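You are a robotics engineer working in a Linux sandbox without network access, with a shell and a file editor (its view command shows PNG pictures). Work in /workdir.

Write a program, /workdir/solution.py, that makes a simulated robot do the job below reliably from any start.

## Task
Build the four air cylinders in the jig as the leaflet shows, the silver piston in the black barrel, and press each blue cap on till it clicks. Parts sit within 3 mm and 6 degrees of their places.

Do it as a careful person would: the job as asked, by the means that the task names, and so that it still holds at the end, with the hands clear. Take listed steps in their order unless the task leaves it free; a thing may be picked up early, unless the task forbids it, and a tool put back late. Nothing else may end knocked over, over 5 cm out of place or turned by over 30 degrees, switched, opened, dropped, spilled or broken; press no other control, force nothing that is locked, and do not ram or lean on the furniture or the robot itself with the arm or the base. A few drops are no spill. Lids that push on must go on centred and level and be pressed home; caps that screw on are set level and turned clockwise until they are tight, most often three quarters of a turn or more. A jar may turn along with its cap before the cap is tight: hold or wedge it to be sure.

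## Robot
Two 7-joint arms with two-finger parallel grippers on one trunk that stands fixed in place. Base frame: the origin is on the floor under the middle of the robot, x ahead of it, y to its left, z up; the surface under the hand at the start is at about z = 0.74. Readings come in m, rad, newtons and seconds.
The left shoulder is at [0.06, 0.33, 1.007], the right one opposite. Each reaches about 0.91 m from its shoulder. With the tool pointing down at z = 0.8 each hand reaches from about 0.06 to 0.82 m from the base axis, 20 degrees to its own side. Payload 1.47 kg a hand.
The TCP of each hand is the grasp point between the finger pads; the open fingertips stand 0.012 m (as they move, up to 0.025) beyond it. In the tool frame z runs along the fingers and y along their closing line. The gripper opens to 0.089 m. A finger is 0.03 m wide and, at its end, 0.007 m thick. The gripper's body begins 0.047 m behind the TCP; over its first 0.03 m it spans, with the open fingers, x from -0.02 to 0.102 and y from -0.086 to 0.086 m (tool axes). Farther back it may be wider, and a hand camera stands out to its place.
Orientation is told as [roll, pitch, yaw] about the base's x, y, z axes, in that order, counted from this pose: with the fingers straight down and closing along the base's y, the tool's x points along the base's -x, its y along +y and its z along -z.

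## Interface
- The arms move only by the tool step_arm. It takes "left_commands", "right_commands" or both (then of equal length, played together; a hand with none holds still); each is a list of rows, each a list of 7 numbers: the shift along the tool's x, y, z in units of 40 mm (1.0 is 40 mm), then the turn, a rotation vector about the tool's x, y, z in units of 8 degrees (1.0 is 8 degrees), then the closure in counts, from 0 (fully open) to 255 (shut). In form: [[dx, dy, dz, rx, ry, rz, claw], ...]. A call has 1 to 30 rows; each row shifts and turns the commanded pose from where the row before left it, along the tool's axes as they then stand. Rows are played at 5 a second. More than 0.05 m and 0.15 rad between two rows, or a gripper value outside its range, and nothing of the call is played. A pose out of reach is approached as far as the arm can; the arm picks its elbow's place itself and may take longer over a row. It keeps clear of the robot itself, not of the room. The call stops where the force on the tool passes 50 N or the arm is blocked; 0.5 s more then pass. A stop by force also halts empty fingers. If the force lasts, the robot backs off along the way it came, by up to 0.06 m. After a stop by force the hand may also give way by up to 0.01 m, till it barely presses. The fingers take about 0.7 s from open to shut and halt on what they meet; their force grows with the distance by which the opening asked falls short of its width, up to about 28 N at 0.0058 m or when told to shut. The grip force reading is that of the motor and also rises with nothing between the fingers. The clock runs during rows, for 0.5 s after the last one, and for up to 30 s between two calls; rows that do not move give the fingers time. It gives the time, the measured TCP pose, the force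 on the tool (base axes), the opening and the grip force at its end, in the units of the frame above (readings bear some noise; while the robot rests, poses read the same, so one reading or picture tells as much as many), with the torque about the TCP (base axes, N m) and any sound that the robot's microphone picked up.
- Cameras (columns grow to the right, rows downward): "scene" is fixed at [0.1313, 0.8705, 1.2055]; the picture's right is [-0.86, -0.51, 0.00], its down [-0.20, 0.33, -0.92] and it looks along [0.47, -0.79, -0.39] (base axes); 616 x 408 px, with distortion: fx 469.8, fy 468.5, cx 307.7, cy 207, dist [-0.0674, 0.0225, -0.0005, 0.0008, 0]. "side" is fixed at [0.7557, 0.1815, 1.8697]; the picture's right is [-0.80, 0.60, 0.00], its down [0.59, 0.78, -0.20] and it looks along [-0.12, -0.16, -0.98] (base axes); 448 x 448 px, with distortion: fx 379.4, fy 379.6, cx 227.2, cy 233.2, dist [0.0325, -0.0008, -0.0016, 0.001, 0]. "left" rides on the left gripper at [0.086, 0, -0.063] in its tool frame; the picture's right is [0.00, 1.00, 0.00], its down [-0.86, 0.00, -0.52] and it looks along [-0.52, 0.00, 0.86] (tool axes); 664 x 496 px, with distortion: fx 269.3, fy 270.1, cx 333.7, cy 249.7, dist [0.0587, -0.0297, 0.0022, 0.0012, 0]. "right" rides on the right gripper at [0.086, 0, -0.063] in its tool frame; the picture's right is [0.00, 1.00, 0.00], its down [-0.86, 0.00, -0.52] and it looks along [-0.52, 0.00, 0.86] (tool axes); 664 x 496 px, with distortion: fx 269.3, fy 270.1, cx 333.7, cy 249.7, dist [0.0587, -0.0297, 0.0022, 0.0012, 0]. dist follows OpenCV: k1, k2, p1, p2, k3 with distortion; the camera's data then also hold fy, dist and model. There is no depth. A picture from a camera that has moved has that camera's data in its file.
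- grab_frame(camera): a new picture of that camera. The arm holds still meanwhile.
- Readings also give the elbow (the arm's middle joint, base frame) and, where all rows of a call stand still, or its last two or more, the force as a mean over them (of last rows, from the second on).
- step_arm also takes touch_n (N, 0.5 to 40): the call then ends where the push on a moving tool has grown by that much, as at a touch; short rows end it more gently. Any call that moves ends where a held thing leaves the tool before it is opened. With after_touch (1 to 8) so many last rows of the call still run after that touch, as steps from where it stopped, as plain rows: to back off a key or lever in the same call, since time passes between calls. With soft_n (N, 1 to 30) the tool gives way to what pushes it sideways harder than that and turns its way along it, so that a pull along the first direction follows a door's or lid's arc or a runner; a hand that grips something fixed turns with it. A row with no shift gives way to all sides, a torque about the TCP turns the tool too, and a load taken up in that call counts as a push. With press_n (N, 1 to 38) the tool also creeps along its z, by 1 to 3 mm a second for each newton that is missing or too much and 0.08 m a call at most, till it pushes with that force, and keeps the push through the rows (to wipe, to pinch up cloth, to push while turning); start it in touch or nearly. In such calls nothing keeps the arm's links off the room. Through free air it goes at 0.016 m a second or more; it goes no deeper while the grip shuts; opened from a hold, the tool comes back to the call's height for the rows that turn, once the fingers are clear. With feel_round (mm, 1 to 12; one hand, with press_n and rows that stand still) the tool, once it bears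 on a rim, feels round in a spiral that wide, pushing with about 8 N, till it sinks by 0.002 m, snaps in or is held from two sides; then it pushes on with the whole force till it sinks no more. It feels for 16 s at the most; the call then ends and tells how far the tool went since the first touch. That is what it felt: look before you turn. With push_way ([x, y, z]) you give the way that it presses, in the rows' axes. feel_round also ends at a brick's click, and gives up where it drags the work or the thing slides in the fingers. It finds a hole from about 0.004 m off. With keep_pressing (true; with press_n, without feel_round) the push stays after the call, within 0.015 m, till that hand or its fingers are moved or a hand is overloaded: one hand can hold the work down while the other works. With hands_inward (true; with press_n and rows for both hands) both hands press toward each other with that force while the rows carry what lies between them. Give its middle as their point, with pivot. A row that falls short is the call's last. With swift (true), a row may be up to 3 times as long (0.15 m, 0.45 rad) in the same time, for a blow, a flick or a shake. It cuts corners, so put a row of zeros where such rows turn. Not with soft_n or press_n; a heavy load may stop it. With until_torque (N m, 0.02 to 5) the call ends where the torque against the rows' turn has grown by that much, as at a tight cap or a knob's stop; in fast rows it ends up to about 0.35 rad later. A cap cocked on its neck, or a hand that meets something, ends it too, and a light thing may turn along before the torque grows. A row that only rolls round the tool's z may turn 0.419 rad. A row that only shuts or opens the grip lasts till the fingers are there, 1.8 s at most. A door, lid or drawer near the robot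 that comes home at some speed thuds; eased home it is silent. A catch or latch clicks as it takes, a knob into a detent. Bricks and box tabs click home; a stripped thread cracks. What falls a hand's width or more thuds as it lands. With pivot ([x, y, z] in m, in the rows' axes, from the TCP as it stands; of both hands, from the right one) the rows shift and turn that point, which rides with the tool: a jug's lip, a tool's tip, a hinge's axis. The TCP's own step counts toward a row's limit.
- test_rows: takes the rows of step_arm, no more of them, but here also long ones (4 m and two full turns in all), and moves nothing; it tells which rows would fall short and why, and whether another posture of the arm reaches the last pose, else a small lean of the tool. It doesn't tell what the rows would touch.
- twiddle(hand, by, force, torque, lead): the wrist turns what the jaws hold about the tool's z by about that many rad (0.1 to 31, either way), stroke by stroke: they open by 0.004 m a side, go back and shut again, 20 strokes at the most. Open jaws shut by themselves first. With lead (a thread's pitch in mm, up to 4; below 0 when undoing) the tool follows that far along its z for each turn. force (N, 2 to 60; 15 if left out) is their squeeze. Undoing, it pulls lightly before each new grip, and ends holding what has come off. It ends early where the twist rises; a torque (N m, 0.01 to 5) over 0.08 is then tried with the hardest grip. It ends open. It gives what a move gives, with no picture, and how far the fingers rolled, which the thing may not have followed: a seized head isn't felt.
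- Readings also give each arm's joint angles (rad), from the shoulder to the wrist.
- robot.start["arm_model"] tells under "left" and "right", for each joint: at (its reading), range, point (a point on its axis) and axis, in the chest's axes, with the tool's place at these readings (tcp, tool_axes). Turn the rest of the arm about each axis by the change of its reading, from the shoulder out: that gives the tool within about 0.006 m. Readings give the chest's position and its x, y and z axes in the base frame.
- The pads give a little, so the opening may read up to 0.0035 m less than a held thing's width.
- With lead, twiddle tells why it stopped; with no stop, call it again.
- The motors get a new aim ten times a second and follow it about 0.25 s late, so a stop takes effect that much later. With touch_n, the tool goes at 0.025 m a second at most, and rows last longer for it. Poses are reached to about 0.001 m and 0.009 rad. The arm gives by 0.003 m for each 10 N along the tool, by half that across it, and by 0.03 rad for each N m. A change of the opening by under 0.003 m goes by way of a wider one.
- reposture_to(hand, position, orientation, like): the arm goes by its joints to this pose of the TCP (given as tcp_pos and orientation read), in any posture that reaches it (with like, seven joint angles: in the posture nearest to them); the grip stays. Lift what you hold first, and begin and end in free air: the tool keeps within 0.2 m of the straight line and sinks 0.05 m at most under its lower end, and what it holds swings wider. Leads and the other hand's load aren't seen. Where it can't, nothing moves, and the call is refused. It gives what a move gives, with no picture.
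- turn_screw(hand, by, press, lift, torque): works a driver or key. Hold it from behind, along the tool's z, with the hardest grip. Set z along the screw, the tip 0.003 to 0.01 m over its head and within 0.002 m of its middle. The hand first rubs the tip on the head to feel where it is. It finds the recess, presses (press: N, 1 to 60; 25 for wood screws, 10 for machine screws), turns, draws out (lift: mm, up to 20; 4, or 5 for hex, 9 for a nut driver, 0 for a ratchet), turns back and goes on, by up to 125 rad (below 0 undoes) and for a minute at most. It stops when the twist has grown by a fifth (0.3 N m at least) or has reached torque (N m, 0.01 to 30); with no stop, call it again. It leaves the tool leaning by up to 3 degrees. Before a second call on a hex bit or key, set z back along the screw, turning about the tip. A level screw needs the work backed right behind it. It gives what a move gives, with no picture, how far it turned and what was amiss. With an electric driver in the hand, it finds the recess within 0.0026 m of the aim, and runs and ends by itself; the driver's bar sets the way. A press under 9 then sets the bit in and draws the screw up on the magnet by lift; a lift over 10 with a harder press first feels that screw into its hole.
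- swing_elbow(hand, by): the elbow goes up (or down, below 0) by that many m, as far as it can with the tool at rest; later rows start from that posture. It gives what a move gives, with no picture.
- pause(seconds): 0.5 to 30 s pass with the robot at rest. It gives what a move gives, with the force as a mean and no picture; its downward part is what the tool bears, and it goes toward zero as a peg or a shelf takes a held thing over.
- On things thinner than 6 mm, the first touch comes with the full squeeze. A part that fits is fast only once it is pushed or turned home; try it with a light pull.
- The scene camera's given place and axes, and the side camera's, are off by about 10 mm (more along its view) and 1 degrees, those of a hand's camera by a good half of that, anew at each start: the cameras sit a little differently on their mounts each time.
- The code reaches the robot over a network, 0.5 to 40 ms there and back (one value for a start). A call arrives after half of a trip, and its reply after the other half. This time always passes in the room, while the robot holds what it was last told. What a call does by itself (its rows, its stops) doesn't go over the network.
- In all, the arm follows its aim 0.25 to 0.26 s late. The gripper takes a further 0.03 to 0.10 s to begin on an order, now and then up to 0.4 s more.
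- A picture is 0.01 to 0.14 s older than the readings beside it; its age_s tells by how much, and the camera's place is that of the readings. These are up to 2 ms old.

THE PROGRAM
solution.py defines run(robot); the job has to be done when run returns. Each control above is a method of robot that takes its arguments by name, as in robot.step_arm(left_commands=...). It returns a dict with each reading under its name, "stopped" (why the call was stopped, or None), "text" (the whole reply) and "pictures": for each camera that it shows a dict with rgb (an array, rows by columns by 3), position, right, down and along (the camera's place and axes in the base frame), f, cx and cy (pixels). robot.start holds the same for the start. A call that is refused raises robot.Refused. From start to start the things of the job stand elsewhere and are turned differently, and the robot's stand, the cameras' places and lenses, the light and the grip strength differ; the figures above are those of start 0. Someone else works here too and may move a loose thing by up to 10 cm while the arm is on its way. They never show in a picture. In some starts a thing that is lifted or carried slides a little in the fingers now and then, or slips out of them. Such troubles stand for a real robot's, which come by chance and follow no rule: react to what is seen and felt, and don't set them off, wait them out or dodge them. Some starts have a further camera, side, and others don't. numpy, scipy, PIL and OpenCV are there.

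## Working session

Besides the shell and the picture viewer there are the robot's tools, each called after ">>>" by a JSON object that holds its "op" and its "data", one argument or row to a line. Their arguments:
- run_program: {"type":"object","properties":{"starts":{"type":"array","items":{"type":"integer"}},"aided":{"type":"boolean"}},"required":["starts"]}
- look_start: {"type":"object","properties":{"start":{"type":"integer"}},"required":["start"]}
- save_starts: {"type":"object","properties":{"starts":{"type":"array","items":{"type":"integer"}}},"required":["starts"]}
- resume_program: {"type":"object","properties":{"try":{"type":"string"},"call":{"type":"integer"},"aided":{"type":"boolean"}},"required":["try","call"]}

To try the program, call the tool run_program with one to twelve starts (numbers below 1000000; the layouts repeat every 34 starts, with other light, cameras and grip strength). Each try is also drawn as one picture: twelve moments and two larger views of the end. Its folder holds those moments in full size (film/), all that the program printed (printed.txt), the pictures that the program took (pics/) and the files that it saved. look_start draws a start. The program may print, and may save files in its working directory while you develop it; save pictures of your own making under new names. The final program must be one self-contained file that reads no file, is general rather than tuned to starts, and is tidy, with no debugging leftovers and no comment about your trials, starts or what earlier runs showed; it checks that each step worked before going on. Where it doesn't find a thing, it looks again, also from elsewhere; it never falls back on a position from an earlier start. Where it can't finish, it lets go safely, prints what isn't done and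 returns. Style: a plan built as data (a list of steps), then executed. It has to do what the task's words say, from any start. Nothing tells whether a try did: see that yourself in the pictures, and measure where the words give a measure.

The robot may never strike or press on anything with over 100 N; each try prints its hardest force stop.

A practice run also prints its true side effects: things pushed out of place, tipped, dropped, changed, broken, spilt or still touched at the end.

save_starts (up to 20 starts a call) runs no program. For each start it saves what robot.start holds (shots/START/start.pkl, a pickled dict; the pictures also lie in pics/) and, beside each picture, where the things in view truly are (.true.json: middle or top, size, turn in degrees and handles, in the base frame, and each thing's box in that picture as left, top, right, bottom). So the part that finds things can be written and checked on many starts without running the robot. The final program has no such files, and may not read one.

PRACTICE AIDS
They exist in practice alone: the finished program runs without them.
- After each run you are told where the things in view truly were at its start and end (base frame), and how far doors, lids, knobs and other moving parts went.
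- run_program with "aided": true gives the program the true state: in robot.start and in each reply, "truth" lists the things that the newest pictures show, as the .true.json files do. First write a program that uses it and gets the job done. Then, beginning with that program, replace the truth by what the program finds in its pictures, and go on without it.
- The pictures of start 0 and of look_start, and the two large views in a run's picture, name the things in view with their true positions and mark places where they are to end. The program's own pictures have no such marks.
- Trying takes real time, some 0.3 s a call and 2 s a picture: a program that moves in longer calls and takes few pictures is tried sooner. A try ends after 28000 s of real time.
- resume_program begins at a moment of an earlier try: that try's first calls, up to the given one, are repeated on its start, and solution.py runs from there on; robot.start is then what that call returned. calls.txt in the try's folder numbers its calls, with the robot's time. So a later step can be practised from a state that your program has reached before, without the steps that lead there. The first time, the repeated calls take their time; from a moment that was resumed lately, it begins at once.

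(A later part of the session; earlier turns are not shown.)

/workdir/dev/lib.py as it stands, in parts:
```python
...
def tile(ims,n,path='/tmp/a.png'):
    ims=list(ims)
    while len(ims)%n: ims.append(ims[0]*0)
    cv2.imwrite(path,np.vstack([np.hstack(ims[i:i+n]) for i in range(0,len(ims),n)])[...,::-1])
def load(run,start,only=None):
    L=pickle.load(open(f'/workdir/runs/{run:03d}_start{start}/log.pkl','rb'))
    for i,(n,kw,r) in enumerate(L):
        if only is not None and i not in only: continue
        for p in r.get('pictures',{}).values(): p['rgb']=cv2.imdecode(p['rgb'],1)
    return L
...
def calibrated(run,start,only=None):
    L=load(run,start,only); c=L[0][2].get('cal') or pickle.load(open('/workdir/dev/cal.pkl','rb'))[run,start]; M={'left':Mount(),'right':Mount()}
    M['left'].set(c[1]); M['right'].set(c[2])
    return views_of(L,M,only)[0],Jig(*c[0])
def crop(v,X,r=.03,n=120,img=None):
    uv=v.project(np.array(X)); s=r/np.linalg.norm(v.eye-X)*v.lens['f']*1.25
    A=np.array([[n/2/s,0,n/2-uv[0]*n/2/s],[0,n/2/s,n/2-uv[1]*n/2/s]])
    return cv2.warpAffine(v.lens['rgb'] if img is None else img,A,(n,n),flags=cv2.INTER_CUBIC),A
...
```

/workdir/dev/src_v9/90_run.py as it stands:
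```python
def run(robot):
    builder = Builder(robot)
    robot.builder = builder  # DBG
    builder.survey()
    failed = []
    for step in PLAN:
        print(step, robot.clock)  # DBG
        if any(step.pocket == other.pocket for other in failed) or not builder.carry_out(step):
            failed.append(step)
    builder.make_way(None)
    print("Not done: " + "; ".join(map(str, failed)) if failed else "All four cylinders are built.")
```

```bash
cd /workdir; cat src/50_arm.py src/60_grasp.py src/65_motion.py
```

```text
# ---------------------------------------------------------------- the arms

class Arm:
    """One arm: keeps track of its commanded pose and turns poses into rows."""

    def __init__(self, robot, name):
        self.robot, self.name = robot, name
        self.side = 1 if name == "left" else -1
        self.shoulder = np.array([0.06, 0.33 * self.side, 1.007])
        self.rest = np.array([0.35, 0.42 * self.side, 0.99])
        self.overreach = 0.17  # how far it may go across the robot's middle
        self.usual_rot = tool_rot(self.side * np.pi / 2)
        self.mount = Mount()
        self.held = None  # the part in the fingers, in the tool's frame
        self.sounds = ""
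        self.read(robot.start)
        self.aim_pos, self.aim_rot, self.aim_opening = self.pos, self.rot, self.opening

    def read(self, reply):
        self.pos = np.array(reply[self.name + "_tcp_pos"])
        self.rot = Rotation.from_euler("xyz", reply[self.name + "_orientation"]).as_matrix() @ TOOL_DOWN
        self.force = np.array(reply[self.name + "_ft_force"])
        self.opening = reply[self.name + "_width"]
        self.joints = list(reply[self.name + "_joint angles"])
        self.sounds += str(reply.get("heard", ""))
        return reply

    def view_of(self, reply):
        return View(reply["pictures"][self.name], self.mount, self.pos, self.rot, self.opening)

    def look(self):
        reply = self.robot.grab_frame(camera=self.name)
        self.sounds += str(reply.get("heard", ""))
        return self.view_of(reply)

    def load(self):
        """The held part in the base frame."""
        return replace(self.held, base=self.pos + self.rot @ self.held.base, axis=self.rot @ self.held.axis)

    def holds(self):
        return self.held is not None and abs(self.opening + 0.001 - self.held.shape.grip_width) < 0.0035

    def clicked(self):
        return "snap" in self.sounds or "click" in self.sounds

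    def clear_height(self, rot):
        """The TCP's height at which the hand and its load pass over all that stands on the table."""
        lowest = hand_corners(0 * UP, rot, MAX_OPENING, 0.02)[:, 2].min()
        if self.held:
            lowest = min(lowest, (self.held.surface() @ rot[2]).min())
        return CLEAR_HEIGHT - lowest

    def slack(self, pos, rot):
        """How much farther the arm could stretch with the tool at this pose."""
        to_wrist = pos - HAND_LENGTH * rot[:, 2] - self.shoulder
        along = to_wrist @ rot[:, 2]
        across = np.linalg.norm(to_wrist - along * rot[:, 2])
        return UPPER_ARM + FOREARM - np.hypot(along, across - WRIST_OFFSET)

    def reaches(self, pos, rot):
        return (self.slack(pos, rot) > 0.012 and self.side * pos[1] > -self.overreach and rot[2, 2] < -0.42
                and abs(self.twist(pos, rot)) < 2.75)

    def bearing(self, pos):
        return np.arctan2(pos[1] - self.shoulder[1], pos[0] - self.shoulder[0])

    def twist(self, pos, rot):
        """The last joint's angle with the elbow up; it ends where the camera faces the shoulder."""
        return self.side * (orientation(rot)[2] - self.bearing(pos)) % (2 * np.pi) - np.pi

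    def yaw(self, pos, twist):
        return self.bearing(pos) + self.side * (twist + np.pi)

    def angles(self, pos, rot):
        """Roll, tilt and yaw of a pose, the yaw counted so that it never crosses the joint's end."""
        return np.r_[orientation(rot)[:2], self.yaw(pos, self.twist(pos, rot))]

    def repose(self, pos, rot, like):
        """Goes by the joints, which is exact; where the robot refuses that, it goes by rows."""
        try:
            reply = self.read(self.robot.reposture_to(hand=self.name, position=pos.tolist(), like=list(map(float, like)),
                                                      orientation=orientation(rot).tolist()))
        except self.robot.Refused:
            print("repose refused")  # DBG
            return self.move((pos, rot))
        self.aim_pos, self.aim_rot = (self.pos, self.rot) if reply["stopped"] else (pos, rot)
        return reply["stopped"]

    def elbow_up(self, pos, twist):
        """Goes to a pose with the tool straight down and the elbow on top, away from the wall."""
        across, rise = flat_distance(pos, self.shoulder) - WRIST_OFFSET, pos[2] + HAND_LENGTH - self.shoulder[2]
        far = min(np.hypot(across, rise), UPPER_ARM + FOREARM - 0.001)
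        slope = np.arctan2(rise, across) + np.arccos((UPPER_ARM ** 2 + far ** 2 - FOREARM ** 2) / (2 * UPPER_ARM * far))
        bent = np.arccos((far ** 2 - UPPER_ARM ** 2 - FOREARM ** 2) / (2 * UPPER_ARM * FOREARM))
        shoulder, elbow = np.pi / 2 - slope - 0.177, bent + 0.4
        like = [-self.side * self.bearing(pos), shoulder, 0, elbow, 0, np.pi - shoulder - elbow, twist]
        return self.repose(pos, tool_rot(self.yaw(pos, twist)), like)

    def rows(self, poses, speed):
        """Rows that lead straight through the poses, and the pose after each of them."""
        claw = float(np.clip(255 * (1 - self.aim_opening / 0.0892), 0, 255))
        path = [(self.aim_pos, self.aim_rot)]
        for goal in poses:
            start, first = path[-1][0], self.angles(*path[-1])
            shift, spin = goal[0] - start, self.angles(*goal) - first
            count = int(max(np.linalg.norm(shift) * 5 / speed, np.linalg.norm(spin) / 0.135)) + 1
            for share in np.arange(1, count + 1) / count:
                path.append((start + share * shift, Rotation.from_euler("xyz", first + share * spin).as_matrix() @ TOOL_DOWN))
        rows = [(rot.T @ (to_pos - pos) / 0.04).tolist() + (np.degrees(rotvec(rot.T @ to_rot)) / 8).tolist() + [claw]
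                for (pos, rot), (to_pos, to_rot) in zip(path, path[1:])]
        return rows, path[1:]

    def move(self, *poses, speed=0.2, **options):
        """Moves through the poses; gives why the robot stopped early, or None."""
        rows, reached = self.rows(poses, speed)
        for first in range(0, len(rows), 30):
            try:
                reply = self.read(self.robot.step_arm(**{self.name + "_commands": rows[first:first + 30]}, **options))
            except self.robot.Refused as refusal:
                return str(refusal)
            start, stopped = self.aim_pos, reply["stopped"]
            self.aim_pos, self.aim_rot = reached[first:first + 30][-1]
            if stopped and "row's line" in stopped:
                way = unit(self.aim_pos - start)
                self.aim_pos = start + way * ((self.pos - start) @ way)
                return stopped
            if stopped or np.linalg.norm(self.pos - self.aim_pos) > 0.012:
                self.aim_pos, self.aim_rot = self.pos, self.rot
                return stopped or "the hand fell short"
        return None

    def shift(self, by, **options):
        return self.move((self.aim_pos + by, self.aim_rot), **options)

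    def grip(self, opening):
        self.aim_opening = opening
        self.shift(0 * UP)


# ---------------------------------------------------------------- grasps

YAWS = np.arange(24) * np.pi / 12
TILT_RANGE = (-0.5, 1.0)  # how far the hand can tilt when it stands a part on the table


def hand_boxes(opening, width):
    """Low and high corners of boxes round one half of the hand, as it shuts from opening to width."""
    tip, inner, outer = tip_reach(width), width / 2, opening / 2
    return np.array([
        [[-0.015, inner, tip - 0.014], [0.015, outer + 0.009, tip]],
        [[-0.015, inner, tip - 0.036], [0.015, outer + 0.013, tip - 0.014]],
        [[-0.019, inner, tip - 0.05], [0.019, outer + 0.024, tip - 0.036]],
        [[-0.02, inner, -0.047], [0.02, outer + 0.042, tip - 0.05]],
        [[-0.022, 0.0, -0.077], [0.022, 0.086, -0.047]],
        [[0.022, 0.0, -0.11], [0.112, 0.055, -0.047]],
        [[-0.05, 0.0, -0.3], [0.05, 0.07, -0.077]]])


def hand_corners(pos, rot, opening, width):
    corners = np.vstack([lattice(*box.T) for box in hand_boxes(opening, width)])
    return pos + np.vstack([corners, corners * [1, -1, 1]]) @ rot.T


def hand_room(points, pos, rot, opening, width):
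    """The gap between the hand and the nearest of the points; the body is given extra room."""
    local = ((points - pos) @ rot)[:, None]
    local[..., 1] = np.abs(local[..., 1])
    boxes = hand_boxes(opening, width)
    gaps = box_distance(np.maximum(boxes[:, 0] - local, local - boxes[:, 1]))
    return (gaps - [0, 0, 0.001, 0.003, 0.005, 0.005, 0.01]).min(initial=1.0)


@dataclass
class Grasp:
    """A pose of a hand at a part, and how wide the fingers are opened for it."""
    arm: Arm
    pos: np.ndarray
    rot: np.ndarray
    opening: float
    cost: float = 0.0

    def resembles(self, other):
        return flat_distance(self.pos, other.pos) < 0.02 and np.linalg.norm(rotvec(self.rot.T @ other.rot)) < 0.3


def rated(bench, grasp, width, points):
    """The grasp with its cost, or None where the hand has no room or the arm can't get there."""
    arm, pos, rot = grasp.arm, grasp.pos, grasp.rot
    if not (arm.reaches(pos, rot) and arm.reaches(pos + (CLEAR_HEIGHT - TABLE) * UP, rot)):
        return None
    _, rightmost, lowest = bench.jig.from_base(hand_corners(pos, rot, grasp.opening, width)).min(0)
    if lowest < 0.001 or rightmost < WALL_Y + 0.015:
        return None
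    room = hand_room(points, pos, rot, grasp.opening, width)
    if room < 0.0005:
        return None
    cost = (0.012 / min(room, 0.012) + 4 * np.arccos(min(-rot[2, 2], 1)) + 0.2 * abs(arm.twist(pos, rot) + 1.0)
            + 30 * max(0.04 - arm.slack(pos, rot), 0) - 40 * (grasp.opening - width))
    return replace(grasp, cost=grasp.cost + cost)


def straight_grips(part):
    """Tool poses, with their costs, that hold a standing part by its top, as the jig needs it."""
    pos = part.at(part.shape.tip_height + tip_reach(part.shape.grip_width))
    return [(pos, tool_rot(yaw), 0.0) for yaw in YAWS]


def moving_grips(part, cramped):
    """Tool poses, with their costs, by which a part is moved and stood up; cramped ones hold it by less."""
    shape, grips, bottom = part.shape, [], part.surface()[:, 2].min()
    holds = [(shape.grip_heights[0], 0.01, None)]
    if cramped:
        holds = [(height, bite, edge) for height in shape.grip_heights for bite in (0.007, 0.003) for edge in (-1, 0, 1)]
    for yaw, tilt in lattice(YAWS, span(3.125, 0.125)):
        rot = part.rot @ tool_rot(yaw, tilt)
        lean_left = max(0.0, tilt - TILT_RANGE[1], TILT_RANGE[0] - tilt)
        for height, bite, edge in holds if rot[2, 2] < -0.42 else []:
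            bite = min(bite, max((part.at(height)[2] - bottom - 0.002) / 1.41, 0.004))
            edge = np.clip(rot[2, 0] / 0.3, -1, 1) if edge is None else edge
            pos = part.at(height) - rot @ [(bite - 0.015) * edge, 0, tip_reach(shape.grip_width) - bite]
            weakness = 2 - 150 * bite + 0.5 * abs(edge) + 50 * abs(height - shape.grip_heights[0]) if cramped else 0.0
            grips.append((pos, rot, 8 * lean_left + 3 * abs(rot[2, 1]) + weakness))
    return grips


def grasps_on(bench, arms, part, grips):
    """Those of the grips that can be carried out."""
    width, points = part.shape.grip_width, bench.obstacles(part.base, without=part)
    options = [rated(bench, Grasp(arm, pos, rot, width + gap, cost), width, points)
               for arm in arms for pos, rot, cost in grips for gap in (0.016, 0.009)]
    return list(filter(None, options))


# ---------------------------------------------------------------- getting about and looking

# Poses to look from, in the jig's frame and for the left hand: x, y, z, yaw, tilt.
FAR_LOOKS = ((0.1, 0.44, 0.21, 1.1, 0.1), (0.1, 0.25, 0.21, 1.1, 0.1), (0.1, 0.06, 0.21, 1.3, 0.0))
JIG_LOOKS = ((0.0, 0.07, 0.12, 1.3, -0.25), (0.0, 0.03, 0.105, 0.2, 0.0), (0.0, 0.06, 0.13, 2.6, 0.25))
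NEAR_LOOKS = ((-0.1, 0.06, 0.21, 1.8, 0.0), (-0.1, 0.25, 0.21, 1.8, 0.0), (-0.1, 0.45, 0.21, 1.8, 0.0))


class Workplace:
    """Moves the arms over the bench, one at a time, and finds out what stands where."""

    def __init__(self, robot):
        self.robot = robot
        self.arms = [Arm(robot, "left"), Arm(robot, "right")]
        self.jig = self.bench = None

    def in_the_open(self, arm, pos, rot=TOOL_DOWN):
        """The nearest place within easy reach where the hand can turn without meeting leaflet or wall."""
        pos = np.array([min(pos[0], self.jig.pos[0] + 0.1), max(pos[1], self.jig.pos[1] + WALL_Y + 0.16), pos[2]])
        while arm.slack(pos, rot) < 0.025:
            pos = pos - 0.005 * unit(at_height(pos - arm.shoulder, 0))
        return pos

    def detour(self, start, end):
        """Places by which a load passes beside the jig on its way to or from a pocket."""
        ends, over = self.jig.from_base(np.array([start, end])), self.jig.covers(np.array([start, end]))
        if over.sum() != 1:
            return []
        ends[:, 0] = 0.08 if ends[~over, 0] > 0.04 else -0.09
        ends[:, 1] = np.clip(ends[:, 1], -0.17, 0.17)
        return list(self.jig.to_base(ends))

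    def travel(self, arm, pos, rot):
        """Goes up, over and to the pose; a wide turn is left to the last joint, so that the elbow stays up."""
        start, axes = raised(arm.aim_pos, arm.clear_height(arm.aim_rot)), arm.aim_rot
        level, speed = max(map(arm.clear_height, (axes, rot, TOOL_DOWN))), 0.15 if arm.held else 0.24
        leave, arrive = (self.in_the_open(arm, raised(point, level)) for point in (start, pos))
        poses, twist = [(start, axes), (leave, axes)], arm.twist(arrive, rot)
        if abs(twist - arm.twist(leave, axes)) > 1.2 or arm.joints[2] < -0.13:
            leave = self.in_the_open(arm, leave + 0.01 * UP)
            expect_done(arm.move(*poses, (leave, tool_rot(orientation(axes)[2])), speed=speed))
            expect_done(arm.elbow_up(leave, np.clip(twist, -2.9, 2.9)))
            poses = []
        way = self.detour(leave, arrive) if arm.held else []
        poses += [(place, tool_rot(arm.yaw(place, twist))) for place in (self.in_the_open(arm, place) for place in way)]
        expect_done(arm.move(*poses, (arrive, rot), (pos, rot), (pos, rot), speed=speed))

    def make_way(self, arm=None):
        for other in self.arms:
            if other is not arm and np.linalg.norm(other.pos - other.rest) > 0.02:
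                self.travel(other, other.rest, other.usual_rot)

    def hover(self, arm, pos, rot):
        """Stops exactly over the pose, clear of all things, and gives the view from there."""
        pos = raised(pos, arm.clear_height(rot))
        self.make_way(arm)
        self.travel(arm, pos, rot)
        expect_done(arm.repose(pos, rot, arm.joints))
        return arm.look()

    def look_from(self, arm, pos, rot):
        arm.aim_opening = MAX_OPENING
        self.make_way(arm)
        self.travel(arm, self.in_the_open(arm, pos, rot), rot)
        return arm.look()

    def tour(self, arm, looks):
        return [self.look_from(arm, self.jig.to_base([x, y * arm.side, z]), tool_rot(yaw * arm.side, tilt))
                for x, y, z, yaw, tilt in looks]

    def find_jig(self):
        """Finds the jig roughly; if the first pictures don't show it, the hands look again from elsewhere."""
        views = [arm.view_of(self.robot.start) for arm in self.arms]
        for across in (0.3, 0.18, None):
            score, self.jig = max(map(search_jig, views), key=lambda found: found[0])
            if score > 0.25:
                return
            if across is None:
                raise GiveUp("the jig can't be found")
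            for arm in self.arms:
                arm.move((np.array([0.45, across * arm.side, 1.0]), tool_rot(0.6 * arm.side)))
            views = [arm.look() for arm in self.arms]

    def calibration_views(self, arm):
        """Calibrates the hand's camera on the jig; gives the views of the jig."""
        for higher in (0.0, 0.02, 0.04):
            views = self.tour(arm, np.add(JIG_LOOKS, [0, 0, higher, 0, 0]))
            if higher:
                arm.mount.set(np.zeros(6))
                self.jig = max(map(search_jig, views), key=lambda found: found[0])[1]
            share = calibrate(self.jig, views)
            print("calibrated", arm.name, round(share, 2))  # DBG
            if share > 0.7:
                return views
        raise GiveUp(f"the {arm.name} camera can't be calibrated")

    def survey(self):
        """Finds the jig, calibrates both hand cameras on it, and maps the bench."""
        self.find_jig()
        left, right = self.arms
        right.rest[1] = max(right.rest[1], self.jig.pos[1] + WALL_Y + 0.18)
        left.overreach = -right.rest[1] - 0.25
        for arm in (right, left):
            arm.elbow_up(arm.rest, arm.twist(arm.rest, arm.usual_rot))
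        views = []
        for arm in (right, left):
            views += self.tour(arm, FAR_LOOKS) + self.calibration_views(arm) + self.tour(arm, NEAR_LOOKS)
        close = [view for view in views if flat_distance(view.tool_pos, self.jig.pos) < 0.2]
        fit_jig(self.jig, close, (3, 2, 1.5, 1.5), [arm.mount for arm in self.arms])
        print("jig", self.jig.pos.round(4), 1)  # DBG
        self.bench = Bench(self.jig, views)

    def look_around(self, arm, place):
        """Views of a place from several sides."""
        rots = [tool_rot(arm.bearing(place) + arm.side * twist) for twist in (0.6, 2.4, 4.4)]
        place = np.clip(place, self.jig.pos - [0.22, 0.5, 1], self.jig.pos + [0.5, 0.5, 1])
        views = [self.look_from(arm, at_height(place, TABLE + 0.14), rot) for rot in rots]
        print("  looked around", self.robot.n, place.round(3))  # DBG
        return views

    def search_near(self, place):
        """Brings the map up to date round a place; gives the views."""
        bench = self.bench
        arm = min(self.arms, key=lambda arm: -arm.side * place[1] + 0.2 * flat_distance(arm.pos, place))
        views = self.look_around(arm, place)
        bench.forget_missing(views, place)
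        known = list(bench.loose)
        bench.take_stock(views, place - 0.14, place + 0.14, count=6)
        for part in list(bench.loose):
            if part not in known or (flat_distance(part.middle, place) < 0.01 and not part.inspected):
                bench.inspect(views, part)
        return views
```

```bash
cd /workdir; cat src/70_builder.py src/90_run.py; cat dev/sm.py dev/show.py dev/t20.py dev/lib.py
```

```text
# ---------------------------------------------------------------- the work

@dataclass(frozen=True)
class Step:
    """One part that goes into one pocket."""
    pocket: int
    shape: Shape
    colour: str = ""

    def __str__(self):
        return f"{self.colour} {self.shape.name} in pocket {self.pocket + 1}".strip()

    def wants(self, part):
        return part.shape is self.shape and self.colour in ("", part.colour)


CYLINDERS = (("red", PISTON, "black"), ("silver", PISTON, "black"),
             ("black", SLIM_PISTON, "silver"), ("red", PISTON, "black"))
PLAN = ([Step(pocket, BARREL, colour) for pocket, (colour, _, _) in enumerate(CYLINDERS)]
        + [Step(pocket, piston, colour) for pocket, (_, piston, colour) in enumerate(CYLINDERS)]
        + [Step(pocket, SPRING) for pocket in range(4)]
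        + [Step(pocket, CAP, "blue") for pocket in range(4)])

# Over a pocket's floor: where a part's foot is let go, and the top of what it has to pass or enter.
SEAT = {BARREL: 0.0, PISTON: 0.005, SLIM_PISTON: 0.005, SPRING: 0.0285, CAP: 0.031}
MOUTH = {BARREL: 0.009, PISTON: 0.035, SLIM_PISTON: 0.035, SPRING: 0.053, CAP: 0.053}
SEEN_IN_PLACE = 0.62
SEARCH_PLACES = lattice([-0.16, 0.02, 0.2], span(0.48, 0.24), [0.0])


class Builder(Workplace):
    """Carries out the steps of the plan."""

    def __init__(self, robot):
        super().__init__(robot)
        self.tried = []

    def lacks(self, step):
        """Whether fewer parts of the step's kind are known than the plan needs."""
        return sum(map(step.wants, self.bench.parts())) < sum(map(step.wants, PLAN))

    def search(self, step, place):
        views = self.search_near(place)
        if self.lacks(step):
            self.bench.find_fallen(views, step.shape, step.colour, place)

    def hunt(self, step):
        """Searches the bench place by place until a part for the step shows."""
        last = self.tried[-1].pos if self.tried else self.jig.pos
        places = [part.middle for part in self.bench.doubtful if step.wants(part)][:3]
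        places += sorted(self.jig.to_base(SEARCH_PLACES), key=lambda place: flat_distance(place, last))
        for place in places:
            self.search(step, place)
            if any(map(step.wants, self.bench.loose)):
                return True
        return False

    def ways_to_take(self, part, step):
        """Grasps on a part, each with whether it leads straight to the jig."""
        over = at_height(self.jig.pocket(step.pocket), CLEAR_HEIGHT + 0.06)
        arms = [arm for arm in self.arms if part.lean < 0.01 and arm.reaches(over, arm.usual_rot)]
        ways = [(grasp, True) for grasp in grasps_on(self.bench, arms, part, straight_grips(part))]
        for cramped, good_enough in ((False, 3), (True, 7)):
            if self.tried or all(grasp.cost > good_enough for grasp, _ in ways):
                ways += [(grasp, False) for grasp in grasps_on(self.bench, self.arms, part, moving_grips(part, cramped))]
        return ways

    def choose(self, step):
        """The part and the grasp to go on with, and whether they lead straight to the jig; or None."""
        def cost(part, grasp, direct):
            in_the_way = self.jig.covers(part.middle, 0.015) and part.inspected
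            return (grasp.cost + 6 * sum(map(grasp.resembles, self.tried)) + 3 * (not direct) - 30 * in_the_way
                    + 2 * flat_distance(part.base, self.jig.pocket(step.pocket)) - 20 * min(part.score, 0.8))

        options = [(part, *way) for part in filter(step.wants, self.bench.loose) for way in self.ways_to_take(part, step)]
        return min(options, key=lambda option: cost(*option), default=None)

    def approach(self, part, grasp):
        """Hovers over the part and looks; gives it as it is seen, and the grasp moved along with it."""
        arm, bench = grasp.arm, self.bench
        arm.aim_opening = MAX_OPENING
        view = self.hover(arm, grasp.pos, grasp.rot)
        seen = bench.fit([view], part, 0.006)
        print(" hover", self.robot.n, arm.name, part, seen.colour, seen.rgb.round(2), round(seen.score, 2), ((seen.base - part.base) * 1000).round(1), "tilt", orientation(grasp.rot)[1].round(2), "cost", round(grasp.cost, 1))  # DBG
        if seen.score < min(0.5, 0.6 * part.score):
            raise Trouble(f"the {part} is not where it was seen")
        if seen.colour != part.colour and part.shape is not SPRING and not part.inspected:
            raise Trouble(f"the {part} looks {seen.colour} from near")
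        bench.take_stock([view], part.base - 0.05, part.base + 0.05, count=2, least=0.8)
        grasp = replace(grasp, pos=grasp.pos + seen.base - part.base)
        points = bench.obstacles(part.base, without=part)
        if hand_room(points, grasp.pos, grasp.rot, grasp.opening, part.shape.grip_width) < -0.001:
            raise Trouble(f"there is no room to grip the {part}")
        return replace(seen, colour=part.colour), grasp

    @staticmethod
    def pick(part, grasp):
        """Grips the part; gives the view of it in the fingers."""
        arm = grasp.arm
        arm.aim_opening = grasp.opening
        arm.move(*[(at_height(grasp.pos, arm.aim_pos[2]), grasp.rot)] * 4)
        if arm.move((grasp.pos, grasp.rot), speed=0.025, touch_n=5) and arm.pos[2] > grasp.pos[2] + 0.002:
            print("  touched", arm.robot.n, ((arm.pos - grasp.pos) * 1000).round(1))  # DBG
            raise Trouble(f"the hand met something over the {part}")
        arm.grip(0.0)
        print("  gripped", ((arm.pos - grasp.pos) @ grasp.rot * 1000).round(1), arm.opening, arm.force)  # DBG
        arm.held = replace(part, base=(part.base - arm.pos) @ arm.rot * [1, 0, 1], axis=unit(part.axis @ arm.rot * [1, 0, 1]))
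        if not arm.holds():
            arm.grip(grasp.opening)
            arm.held = None
            raise Trouble(f"the fingers missed the {part}")
        return arm.look()

    def way_down(self, arm):
        """The pose that stands the held part on a free spot, as nearly upright as the hand can."""
        shape, axis, options = arm.held.shape, arm.held.axis, []
        upright, opening = np.arctan2(axis[0], -axis[2]), shape.grip_width + 0.016
        tilts = {np.clip(upright, TILT_RANGE[0] - more, TILT_RANGE[1] + more / 2) for more in (0.26, 0.1, 0.0, -0.2)}
        for rank, spot in enumerate(self.bench.free_spots()[:25]):
            points = self.bench.obstacles(spot)
            for yaw, tilt in lattice(YAWS, list(tilts)):
                rot = tool_rot(yaw, tilt)
                pos = self.bench.resting(shape, spot, rot @ axis).base - rot @ arm.held.base
                drop = max(spot[2] + 0.0015 - hand_corners(pos, rot, opening, shape.grip_width)[:, 2].min(), 0)
                cost = 0.05 * rank + 12 * abs(tilt - upright) + 400 * drop + 3 * any(
                    other.side * spot[1] < 0.02 - other.overreach for other in self.arms)
                options.append(rated(self.bench, Grasp(arm, pos + drop * UP, rot, opening, cost), shape.grip_width, points))
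        if not any(options):
            raise Trouble(f"there is no room to set the {arm.held} down")
        return min(filter(None, options), key=lambda option: option.cost)

    def set_down(self, arm):
        """Puts the held part on a spot that both hands reach; gives it as it should stand there."""
        down = self.way_down(arm)
        self.hover(arm, down.pos, down.rot)
        arm.move((down.pos - 0.008 * UP, down.rot), speed=0.025, touch_n=4)
        print("  set down", self.robot.n, ((arm.pos - down.pos) * 1000).round(1), arm.load().axis.round(2))  # DBG
        if not arm.holds():
            raise Trouble(f"the {arm.held} slipped out")
        part = replace(arm.held, base=self.bench.resting(arm.held.shape, arm.load().middle).base, axis=UP, score=1.0)
        self.release(arm)
        return part

    @staticmethod
    def release(arm):
        arm.grip(max(arm.held.shape.grip_width, arm.opening) + 0.012)
        arm.held = None
        arm.move((raised(arm.aim_pos, arm.clear_height(arm.aim_rot)), arm.aim_rot), speed=0.1)

    def insert(self, arm, step, gripped):
        """Lowers the held part into its place and lets go; gives False if it has to be gripped anew."""
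        stack, floor, rot = self.bench.built[step.pocket], self.jig.pocket(step.pocket), arm.usual_rot
        seat = at_height(stack[:2][-1].base if stack else floor, floor[2] + SEAT[step.shape])
        pos, depth = seat - rot @ arm.held.base, MOUTH[step.shape] - SEAT[step.shape]
        view = self.hover(arm, pos, rot)
        self.robot.mark(held=(arm.load().base, arm.load().axis, SHAPES.index(step.shape)))  # DBG
        print("  in hand", self.robot.n, drift(gripped, view, arm.load()), arm.opening)  # DBG
        if step.shape is not SPRING and drift(gripped, view, arm.load()) > 1.5:
            return False
        expect_done(arm.move((pos + (depth + 0.012) * UP, rot), speed=0.06))
        for force in (7, 14):
            arm.move((pos - (0.0 if step.shape is SPRING else 0.005) * UP, rot), speed=0.012, touch_n=force)
            print("  down", self.robot.n, force, ((arm.load().base - seat) * 1000).round(1), arm.force, arm.sounds)  # DBG
            short = arm.pos[2] - pos[2]
            if not (arm.holds() and 0.003 < short < depth - 0.0015):
                break
        if not arm.holds() or short > 0.0065:
            return False
        self.release(arm)
        return True

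    def seated(self, arm, step):
        """The step's part as it is best seen in its place."""
        stack, floor, looks = self.bench.built[step.pocket], self.jig.pocket(step.pocket), []
        for yaw in (0.0, 0.9):
            rot = turn(UP * arm.side * yaw) @ arm.usual_rot
            view = self.look_from(arm, at_height(floor - 0.035 * rot[:, 0], arm.clear_height(rot)), rot)
            if step.shape is SPRING:
                seen = replace(stack[1], score=spring_on(view, stack[1]))
            else:
                probe = Part(ROD if step.shape.name == "piston" else step.shape, floor + SEAT[step.shape] * UP, UP)
                seen = self.bench.fit([view], probe, 0.001)
            print("  seated", self.robot.n, round(seen.score, 2), seen.colour, ((seen.base - floor) * 1000).round(1))  # DBG
            score = seen.score * (step.shape is not CAP or seen.colour == "blue")
            looks.append(replace(seen, shape=step.shape, colour=step.colour, score=score))
            if score > SEEN_IN_PLACE:
                break
        return max(looks, key=lambda look: look.score)

    def press(self, arm, cap):
        """Presses the cap with the fingertips, one on each side of the rod, until it clicks."""
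        pos, rot = cap.at(CAP.height + tip_reach(0.016)), arm.usual_rot
        arm.aim_opening = 0.016
        self.hover(arm, pos, rot)
        for force in (8, 18, 30):
            arm.move((pos - 0.015 * UP, rot), speed=0.012, touch_n=force)
            print("  press", self.robot.n, force, ((arm.pos - pos) * 1000).round(1), arm.force, arm.sounds)  # DBG
            if arm.clicked():
                break
        arm.shift(0.005 * UP)
        arm.grip(0.024)

    def attempt(self, step, part, grasp, direct):
        """Takes the part to the jig or to a better place; gives whether it is in its place."""
        arm, place, pocket, inserted = grasp.arm, part.middle, self.jig.pocket(step.pocket), False
        arm.sounds = ""
        self.tried.append(grasp)
        try:
            try:
                seen, grasp = self.approach(part, grasp)
            finally:
                self.bench.loose.remove(part)
            gripped = self.pick(seen, grasp)
            inserted = direct and self.insert(arm, step, gripped)
            if inserted:
                place = pocket
            else:
                if not arm.holds():
                    raise Trouble(f"the {part} slipped out")
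                standing = self.set_down(arm)
                if part.lean < 0.3:
                    self.bench.loose.append(standing)
                    return False
                place = standing.middle
        except Trouble as trouble:
            print(f"{step}: {trouble}")
            print("  at", self.robot.n, arm.pos, arm.opening, arm.sounds)  # DBG
            if arm.held:
                place = arm.load().middle
                self.let_go(arm)
        seen = self.seated(arm, step) if flat_distance(place, pocket) < 0.03 else None
        if not (seen and seen.score > SEEN_IN_PLACE):
            self.search(step, place)
            if not (inserted and seen.score > SEEN_IN_PLACE - 0.2 and self.lacks(step)):
                return False
        self.bench.built[step.pocket].append(seen)
        return True

    def let_go(self, arm):
        """Frees a hand; what it still holds is first lowered until it rests on something."""
        if arm.opening > 0.004:
            arm.move((at_height(arm.aim_pos, TABLE), arm.aim_rot), speed=0.025, touch_n=4)
        self.release(arm)

    def work_on(self, step):
        """One round of work on a step; gives the arm that brought the part to its place, or None."""
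        choice = self.choose(step)
        parts = [choice[0]] if choice else filter(step.wants, self.bench.loose)
        unsure = [part for part in parts if not part.inspected and (not choice or self.bench.touches_fixture(part))]
        if unsure:
            self.search_near(unsure[0].middle)
        elif choice:
            return choice[1].arm if self.attempt(step, *choice) else None
        elif any(map(step.wants, self.bench.loose)):
            raise GiveUp("the part can't be gripped")
        elif not self.hunt(step):
            raise GiveUp("the part can't be found")
        return None

    def carry_out(self, step):
        self.tried, arm = [], None
        for _ in range(12):
            try:
                arm = arm or self.work_on(step)
                if arm and step.shape is CAP and not arm.clicked():
                    self.press(arm, self.bench.built[step.pocket][-1])
                    if not arm.clicked():
                        raise GiveUp("no click was heard")
                if arm:
                    return
            except Trouble as trouble:
                print(f"{step}: {trouble}")
        raise GiveUp("too many tries failed")

    def withdraw(self):
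        for _ in range(3):
            try:
                return self.make_way()
            except Trouble as trouble:
                print(f"withdrawing: {trouble}")


def run(robot):
    builder, undone = Builder(robot), {}
    robot.builder = builder  # DBG
    try:
        builder.survey()
    except (GiveUp, Trouble) as reason:
        print(f"Nothing is built: {reason}")
        return
    for step in PLAN:
        print(step, robot.clock)  # DBG
        try:
            if any(step.pocket == earlier.pocket for earlier in undone):
                raise GiveUp("the step before it is not done")
            builder.carry_out(step)
        except GiveUp as reason:
            undone[step] = reason
    builder.withdraw()
    for step, reason in undone.items():
        print(f"Not done: {step}, as {reason}")
    if not undone:
        print("All four cylinders are built.")
import sys,re,glob
# compact list of unusual events
for d in sorted(glob.glob(f'/workdir/runs/{int(sys.argv[1]):03d}_start*')):
    if len(sys.argv)>2 and d.split('start')[1] not in sys.argv[2:]: continue
    print('==',d.split('/')[-1]); step=''; nf=0; o=[]
    for l in open((glob.glob(d+'/debug.txt')+[d+'/printed.txt'])[0]):
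        l=l.rstrip(); w=l.split()
        if not w: continue
        if w[0]=='Traceback': o.append('TRACEBACK'); break
        m=re.match(r'(.*) in pocket (\d) [\d.]+$',l)
        if m:
            if not step and nf!=16: o.append(f'survey {nf}')
            if o: print('  ',step,'|'.join(o)); o=[]
            step=m[1].split()[-1][:3]+m[2]; continue
        v=[float(x) for x in re.search(r'\[([^\]]*)\]',l)[1].split()] if w[0] in('gripped','down','set') and '[' in l else None
        if w[0]=='found' and not step: nf+=1; continue
        if w[0]=='calibrated' and float(w[2])>.85 or w[0]=='jig' and float(w[-1])>.85 or w[0]=='tray' and float(w[1])>.42: continue
        if w[0]=='hover':
            m=re.search(r'\] ([-\d.]+) \[(.*)\] tilt (\S+) cost (\S+)',l)
            if float(m[1])>.75 and max(abs(float(x)) for x in m[2].split())<2.5 and (w[3]==w[5] or w[4]=='spring') and float(m[4])<7: continue
            l=f'hover {w[1]} {w[3]}>{w[5]} {m[1]} [{m[2]}] t{m[3]} c{m[4]}'
        if w[0]=='gripped' and max(map(abs,v))<2.3: continue
        if w[0]=='in' and int(w[3])<2: continue
        if w[0]=='down' and abs(v[2])<1.6 and (not step.startswith('cap') or 'snap' in l): continue
        if w[0]=='down': l=f'down {w[1]} {v[2]} {l.split("]")[-1]}'
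        if w[0]=='set' and abs(v[2])<1.5: continue
        if w[0]=='seated' and float(w[2])>.75: continue
        if w[0]=='seated': l=' '.join(w[:3])
        if w[0]=='looked': l='LA '+w[2]
        if w[0]=='found': l=l[:l.rindex('[')]
        o.append(re.sub(r' +',' ',re.sub(r'^.* in pocket \d: ','! ',l))[:110].strip())
    print('  ',step,'|'.join(o)[:700])
from lib import *
# show.py run start n1 n2 ... : whole pictures (central crop)
run,st=int(sys.argv[1]),int(sys.argv[2]); ns=[int(a) for a in sys.argv[4:]]; mode=sys.argv[3]
L=load(run,st,ns); ims=[]
for n in ns:
    im=list(L[n][2]['pictures'].values())[0]['rgb']
    im=im[170:440,230:440].copy() if mode=='c' else cv2.resize(im,None,fx=.66,fy=.66,interpolation=cv2.INTER_AREA) if mode=='s' else im.copy()
    cv2.putText(im,str(n),(2,14),0,.5,(255,255,0)); ims.append(im)
tile(ims,min(len(ims),{'c':7,'s':3,'f':2}[mode]))
from lib import *
import io,contextlib
def bench_of(run,st):
    L=load(run,st,[]); ns=[i for i,l in enumerate(L) if l[0]=='grab_frame'][:18]
    V,jig=calibrated(run,st,ns)
    with contextlib.redirect_stdout(io.StringIO()): return Bench(jig,V),V
if __name__=='__main__':
    b,V=bench_of(9,21); print([(str(p),p.base,round(p.score,2)) for p in b.doubtful][:8])
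    p=[p for p in b.doubtful if p.shape is CAP][0]; b.loose.append(p); t=time.time(); b.inspect(best_views(V,p.middle,3),p); print(time.time()-t)
    b,V=bench_of(7,1); V,_=calibrated(7,1,[268,283,290]); p=np.array([.664,-.126,.748]); b.loose=[]
    t=time.time(); b.find_fallen(V,SPRING,'',p+.01); print(time.time()-t)
    b,V=bench_of(9,18); V,_=calibrated(9,18,[233,237,241])
    for p in list(b.loose):
        if flat_distance(p.base,[.515,.253,0])<.14: b.inspect(V,p)
import glob,pickle,time,sys,json
for _f in sorted(glob.glob('/workdir/src/[0-8]*.py')): exec(compile(open(_f).read(),_f,'exec'))
np.set_printoptions(precision=4,suppress=True,linewidth=200)
from truth import things
def ori(r,p,y): return Rotation.from_euler('xyz',[r,p,y]).as_matrix()@TOOL_DOWN
def mkview(r,h,m): return View(r['pictures'][h],m,np.array(r[h+'_tcp_pos']),ori(*r[h+'_orientation']),r[h+'_width'])
def rect(v,x0,x1,y0,y1,z,res,jig=None):
    X=np.stack(np.broadcast_arrays(np.arange(x1,x0,-res)[:,None],np.arange(y1,y0,-res)[None,:],z),-1)
    if jig: X=jig.to_base(X)
    return sample(v.lens['rgb'],v.project(X))
def tile(ims,n,path='/tmp/a.png'):
    ims=list(ims)
    while len(ims)%n: ims.append(ims[0]*0)
    cv2.imwrite(path,np.vstack([np.hstack(ims[i:i+n]) for i in range(0,len(ims),n)])[...,::-1])
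def load(run,start,only=None):
    L=pickle.load(open(f'/workdir/runs/{run:03d}_start{start}/log.pkl','rb'))
    for i,(n,kw,r) in enumerate(L):
        if only is not None and i not in only: continue
        for p in r.get('pictures',{}).values(): p['rgb']=cv2.imdecode(p['rgb'],1)
    return L
def views_of(L,M=None,only=None):
    M=M or {'left':Mount(),'right':Mount()}; V=[]; last={}
    for i,(n,kw,r) in enumerate(L):
        last={**last,**r}
        if only is not None and i not in only: continue
        for h in M:
            if h in r.get('pictures',{}): V.append(mkview(last,h,M[h])); V[-1].n=i; V[-1].h=h
    return V,M
def calibrated(run,start,only=None):
    L=load(run,start,only); c=L[0][2].get('cal') or pickle.load(open('/workdir/dev/cal.pkl','rb'))[run,start]; M={'left':Mount(),'right':Mount()}
    M['left'].set(c[1]); M['right'].set(c[2])
    return views_of(L,M,only)[0],Jig(*c[0])
def crop(v,X,r=.03,n=120,img=None):
    uv=v.project(np.array(X)); s=r/np.linalg.norm(v.eye-X)*v.lens['f']*1.25
    A=np.array([[n/2/s,0,n/2-uv[0]*n/2/s],[0,n/2/s,n/2-uv[1]*n/2/s]])
    return cv2.warpAffine(v.lens['rgb'] if img is None else img,A,(n,n),flags=cv2.INTER_CUBIC),A
def shape_of(t): return BARREL if 'barrel' in t['name'] else CAP if 'cap' in t['name'] else SLIM_PISTON if t['size'][0]==.023 else PISTON if 'piston' in t['name'] else SPRING
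```

```bash
cd /workdir; for s in 5; do echo == $s; grep -vE '^  inspect|^found|^doubt|gripped|in hand' runs/010_start$s/debug.txt | cut -c1-170 | sed -n '1,200p' | grep -A70 'spring in pocket 1'; done; grep -E '^(found|doubt).*spring' runs/010_start5/debug.txt | head -12
```

```text
== 5
spring in pocket 1 520.1
 hover 285 right silver spring black [0.4  0.47 0.42] 1.2 [0.  0.3 0. ] tilt 0.0 cost 0.4
  down 294 7 [1.3 1.3 0.2] [ 0.1 -0.1 -0.2] 
  seated 298 1.09 black [0.  1.3 5. ]
spring in pocket 2 542.1
 hover 302 left silver spring black [0.42 0.46 0.42] 1.31 [0. 0. 0.] tilt 0.0 cost 0.4
  down 311 7 [-1.3  0.3 -0.5] [ 0.3 -1.   0.7] 
  seated 315 1.09 black [ 1.3 -0.3  5. ]
spring in pocket 3 569.2
 hover 318 left silver spring silver [0.68 0.77 0.73] 1.14 [0.  0.3 0. ] tilt 0.0 cost 0.4
INJECT topple [ 0.408 -0.01   0.74 ] 330
spring in pocket 3: dropped
  at 330 [ 0.4083 -0.0101  0.8404] 0.0 
  looked around 344 [ 0.429 -0.017  0.83 ]
 hover 349 left silver spring silver [1.11 1.21 1.12] 1.01 [-0.7  0.4  0. ] tilt -0.36 cost 2.0
  set down 357 [-0.5 -0.1 -1.3] [-0.  0.  1.]
  looked around 371 [ 0.367 -0.03   0.75 ]
 hover 379 right silver spring silver [1.1  1.16 1.09] 0.98 [0.3 1.3 0. ] tilt 0.0 cost 0.4
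  down 388 7 [ 1.2  0.8 24.7] [-0.9  0.7  0.2] 
  set down 392 [1.1 0.  0.3] [-0. -0.  1.]
 hover 400 left silver spring silver [0.8  0.85 0.8 ] 0.89 [0.7 1.  0. ] tilt 0.0 cost 0.4
  down 409 7 [ 1.4 -0.3 24.3] [0.1 0.1 0.5] 
  set down 413 [ 0.5 -0.1 -0.5] [ 0. -0.  1.]
 hover 419 right silver spring silver [0.79 0.85 0.79] 0.97 [ 2.4 -0.7  0. ] tilt 0.0 cost 0.4
  down 428 7 [ 1.5 -0.1 24.5] [-1.2 -1.1  1.6] 
  set down 432 [ 0.2 -0.5 -0.1] [-0. -0.  1.]
 hover 437 right silver spring silver [0.99 1.06 1.  ] 0.84 [1.3 1.3 0. ] tilt 0.0 cost 0.5
  down 446 7 [ 1.2 -0.2 24.8] [ 0.3 -0.1  1.1] 
  set down 450 [0.1 1.7 0.4] [-0. -0.  1.]
 hover 456 left silver spring silver [0.85 0.89 0.85] 1.07 [0. 1. 0.] tilt 0.0 cost 0.5
spring in pocket 3: the fingers missed the silver spring
  at 460 [ 0.3684 -0.0281  0.7735] 0.0322 
  looked around 470 [ 0.368 -0.028  0.75 ]
 hover 475 left silver spring silver [0.92 1.02 0.94] 1.01 [1.  2.3 0. ] tilt 0.0 cost 0.5
  down 484 7 [ 0.9 -0.3 24.8] [-0.1  0.   1.2] 
  set down 488 [ 1.4 -0.2  0.2] [-0. -0.  1.]
 hover 494 right silver spring silver [0.9  0.97 0.89] 0.91 [-0.3 -1.7  0. ] tilt 0.0 cost 0.5
spring in pocket 3: the fingers missed the silver spring
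  at 498 [ 0.3687 -0.0315  0.7731] 0.0326 
  looked around 508 [ 0.369 -0.03   0.75 ]
 hover 513 right silver spring silver [0.91 0.98 0.91] 0.93 [-1.  -0.3  0. ] tilt 0.0 cost 0.6
  down 522 7 [ 1.   0.6 24.7] [ 0.2 -1.1  0.4] 
  set down 526 [-0.7  0.   0. ] [-0. -0.  1.]
 hover 534 left silver spring silver [1.68 1.74 1.68] 1.03 [-1.   3.5  0. ] tilt 0.0 cost 0.6
spring in pocket 3: the fingers missed the silver spring
  at 538 [ 0.3665 -0.0257  0.7733] 0.0327 
  looked around 548 [ 0.367 -0.03   0.75 ]
 hover 551 left silver spring silver [1.09 1.13 1.09] 1.01 [0. 0. 0.] tilt 0.0 cost 0.6
  down 560 7 [ 0.5 -0.1 24.6] [ 0.1 -0.9  1.1] 
  set down 564 [ 0.6 -1.6 -0. ] [0. 0. 1.]
spring in pocket 4 1244.0
 hover 572 right silver spring silver [0.78 0.83 0.78] 0.95 [ 0.3 -3.   0. ] tilt 0.0 cost 0.4
  down 581 7 [ 0.5  0.8 25. ] [-0.6 -0.1  0.7] 
  set down 585 [0.3 0.4 0.5] [-0. -0.  1.]
 hover 590 right silver spring silver [0.89 0.95 0.89] 0.84 [-2.   1.7  0. ] tilt 0.0 cost 0.5
  down 599 7 [ 1.1  0.2 24.6] [-0.5 -0.2 -0.5] 
  set down 603 [0.4 0.5 0.2] [-0.  0.  1.]
 hover 608 right silver spring silver [0.95 0.99 0.95] 0.91 [ 0.3 -0.3  0. ] tilt 0.0 cost 0.5
  down 617 7 [ 1.4 -0.2 24.4] [-0.2  0.8  1.3] 
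  set down 621 [ 0.7 -0.1  0.1] [ 0. -0.  1.]
 hover 626 right silver spring silver [1.02 1.1  1.02] 0.99 [0.3 1.3 0. ] tilt 0.0 cost 0.6
spring in pocket 4: the fingers missed the silver spring
  at 630 [ 0.3694 -0.0285  0.7734] 0.0323 
  looked around 642 [ 0.369 -0.03   0.75 ]
 hover 647 right silver spring silver [0.72 0.77 0.7 ] 0.86 [-2.5  0.6  0. ] tilt 0.0 cost 0.6
spring in pocket 4: the fingers missed the silver spring
  at 651 [ 0.365  -0.0279  0.7733] 0.0322 
  looked around 661 [ 0.368 -0.028  0.75 ]
 hover 666 right silver spring silver [0.89 0.96 0.92] 1.0 [ 0.  -0.3  0. ] tilt -0.64 cost 5.0
  set down 674 [ 0.5 -1.2 -1.2] [-0.02  0.1   0.99]
  looked around 688 [ 0.368 -0.031  0.75 ]
found silver spring [ 0.4649 -0.1335  0.74  ] 1.16 [0.63 0.73 0.65]
found silver spring [0.4494 0.352  0.74  ] 1.07 [0.88 0.95 0.9 ]
found silver spring [ 0.6827 -0.0911  0.74  ] 0.99 [0.92 0.99 0.92]
found silver spring [ 0.7567 -0.5548  0.74  ] 0.63 [1.09 1.21 1.13]
doubt silver spring [0.5107 0.1017 0.744 ] 0.36 [0.7  0.75 0.74]
doubt silver spring [0.5105 0.2223 0.744 ] 0.34 [0.75 0.8  0.78]
doubt silver spring [0.5117 0.3145 0.744 ] 0.34 [0.59 0.63 0.62]
doubt silver spring [ 0.5279 -0.5118  0.744 ] 0.33 [0.59 0.64 0.62]
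doubt silver spring [0.5581 0.0504 0.74  ] 0.43 [0.7  0.76 0.71]
doubt black spring [0.6897 0.0654 0.74  ] 0.43 [0.21 0.23 0.2 ]
doubt silver spring [ 0.5311 -0.2999  0.744 ] 0.38 [0.46 0.49 0.47]
doubt silver spring [ 0.6495 -0.2987  0.744 ] 0.32 [0.5  0.53 0.51]
```

```bash
cd /workdir/dev; grep -E 'inspect.*spring' ../runs/010_start5/debug.txt | head -30; cat > t22.py <<'E'
from lib import *
run,st=int(sys.argv[1]),int(sys.argv[2]); X=np.array(eval(sys.argv[3])); r=float(sys.argv[4]); ns=[int(a) for a in sys.argv[5:]]
L=load(run,st,[]); g=[i for i,l in enumerate(L) if l[0]=='grab_frame']
sel=[]
for n in ns:
    if n<0: k=g.index(-n); sel+=g[k-2:k+1]
    else: sel.append(n)
V,jig=calibrated(run,st,sel); ims=[]
for v in V:
    im,_=crop(v,X,r,200); im=im.copy(); cv2.putText(im,str(v.n),(2,14),0,.5,(255,255,0)); ims.append(im)
tile(ims,min(6,len(ims)))
E
python3 t22.py 10 5 "[.368,-.03,.75]" .025 -371 379 -470 475 -508 513
```

```text
  inspect silver spring 0.69 0.83 [0.2767 0.0253 0.75  ] [ 0.53 -0.83  0.21]
  inspect silver spring 0.69 0.83 [0.2767 0.0253 0.75  ] [-0.5   0.85 -0.17]
  inspect silver spring 0.69 0.83 [0.2767 0.0253 0.75  ] [ 0.51 -0.83  0.2 ]
  inspect silver spring 0.93 0.96 [0.353  0.0002 0.7482] [ 0.41 -0.91  0.03]
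  inspect silver spring 0.93 0.96 [0.353  0.0002 0.7482] [-0.41  0.91 -0.03]
  inspect silver spring 0.93 1.01 [0.3526 0.0006 0.7492] [ 0.07 -0.2   0.98]
  inspect silver spring 0.79 0.87 [ 0.367  -0.0286  0.7491] [-0.21 -0.26  0.94]
  inspect silver spring 0.79 0.82 [ 0.368  -0.0282  0.7458] [-0.23  0.96  0.17]
  inspect silver spring 0.79 0.82 [ 0.368  -0.0282  0.7458] [ 0.23 -0.96 -0.17]
  inspect silver spring 0.88 0.93 [ 0.3681 -0.0311  0.7458] [ 0.3   0.95 -0.1 ]
  inspect silver spring 0.88 0.93 [ 0.3681 -0.0311  0.7458] [-0.3  -0.95  0.1 ]
  inspect silver spring 0.88 0.93 [ 0.3681 -0.0311  0.7461] [-0.32 -0.94  0.1 ]
  inspect silver spring 0.88 0.96 [ 0.3671 -0.0261  0.7488] [-0.07  0.3   0.95]
  inspect silver spring 0.88 0.92 [ 0.3671 -0.0251  0.7457] [-0.28  0.94  0.2 ]
  inspect silver spring 0.88 0.92 [ 0.3671 -0.0251  0.7457] [ 0.28 -0.94 -0.17]
  inspect silver spring 0.81 0.87 [ 0.3681 -0.0289  0.7478] [0.05 0.18 0.98]
  inspect silver spring 0.81 0.88 [ 0.3681 -0.0292  0.7461] [ 0.32 -0.95  0.07]
  inspect silver spring 0.81 0.88 [ 0.3681 -0.0292  0.7461] [-0.32  0.95 -0.07]
  inspect silver spring 0.77 0.88 [ 0.369  -0.0287  0.7468] [-0.28  0.96 -0.07]
  inspect silver spring 0.77 0.88 [ 0.369  -0.0287  0.7468] [ 0.28 -0.96  0.07]
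  inspect silver spring 0.77 0.88 [ 0.369  -0.0287  0.7468] [-0.27  0.96 -0.07]
  inspect black spring 1.2 1.22 [ 0.3714 -0.0324  0.7495] [0.07 0.07 1.  ]
  inspect black spring 1.2 0.78 [ 0.3714 -0.0324  0.7499] [-0.79  0.59 -0.17]
  inspect black spring 1.2 0.8 [ 0.3721 -0.0317  0.7503] [-0.96 -0.17  0.24]
```

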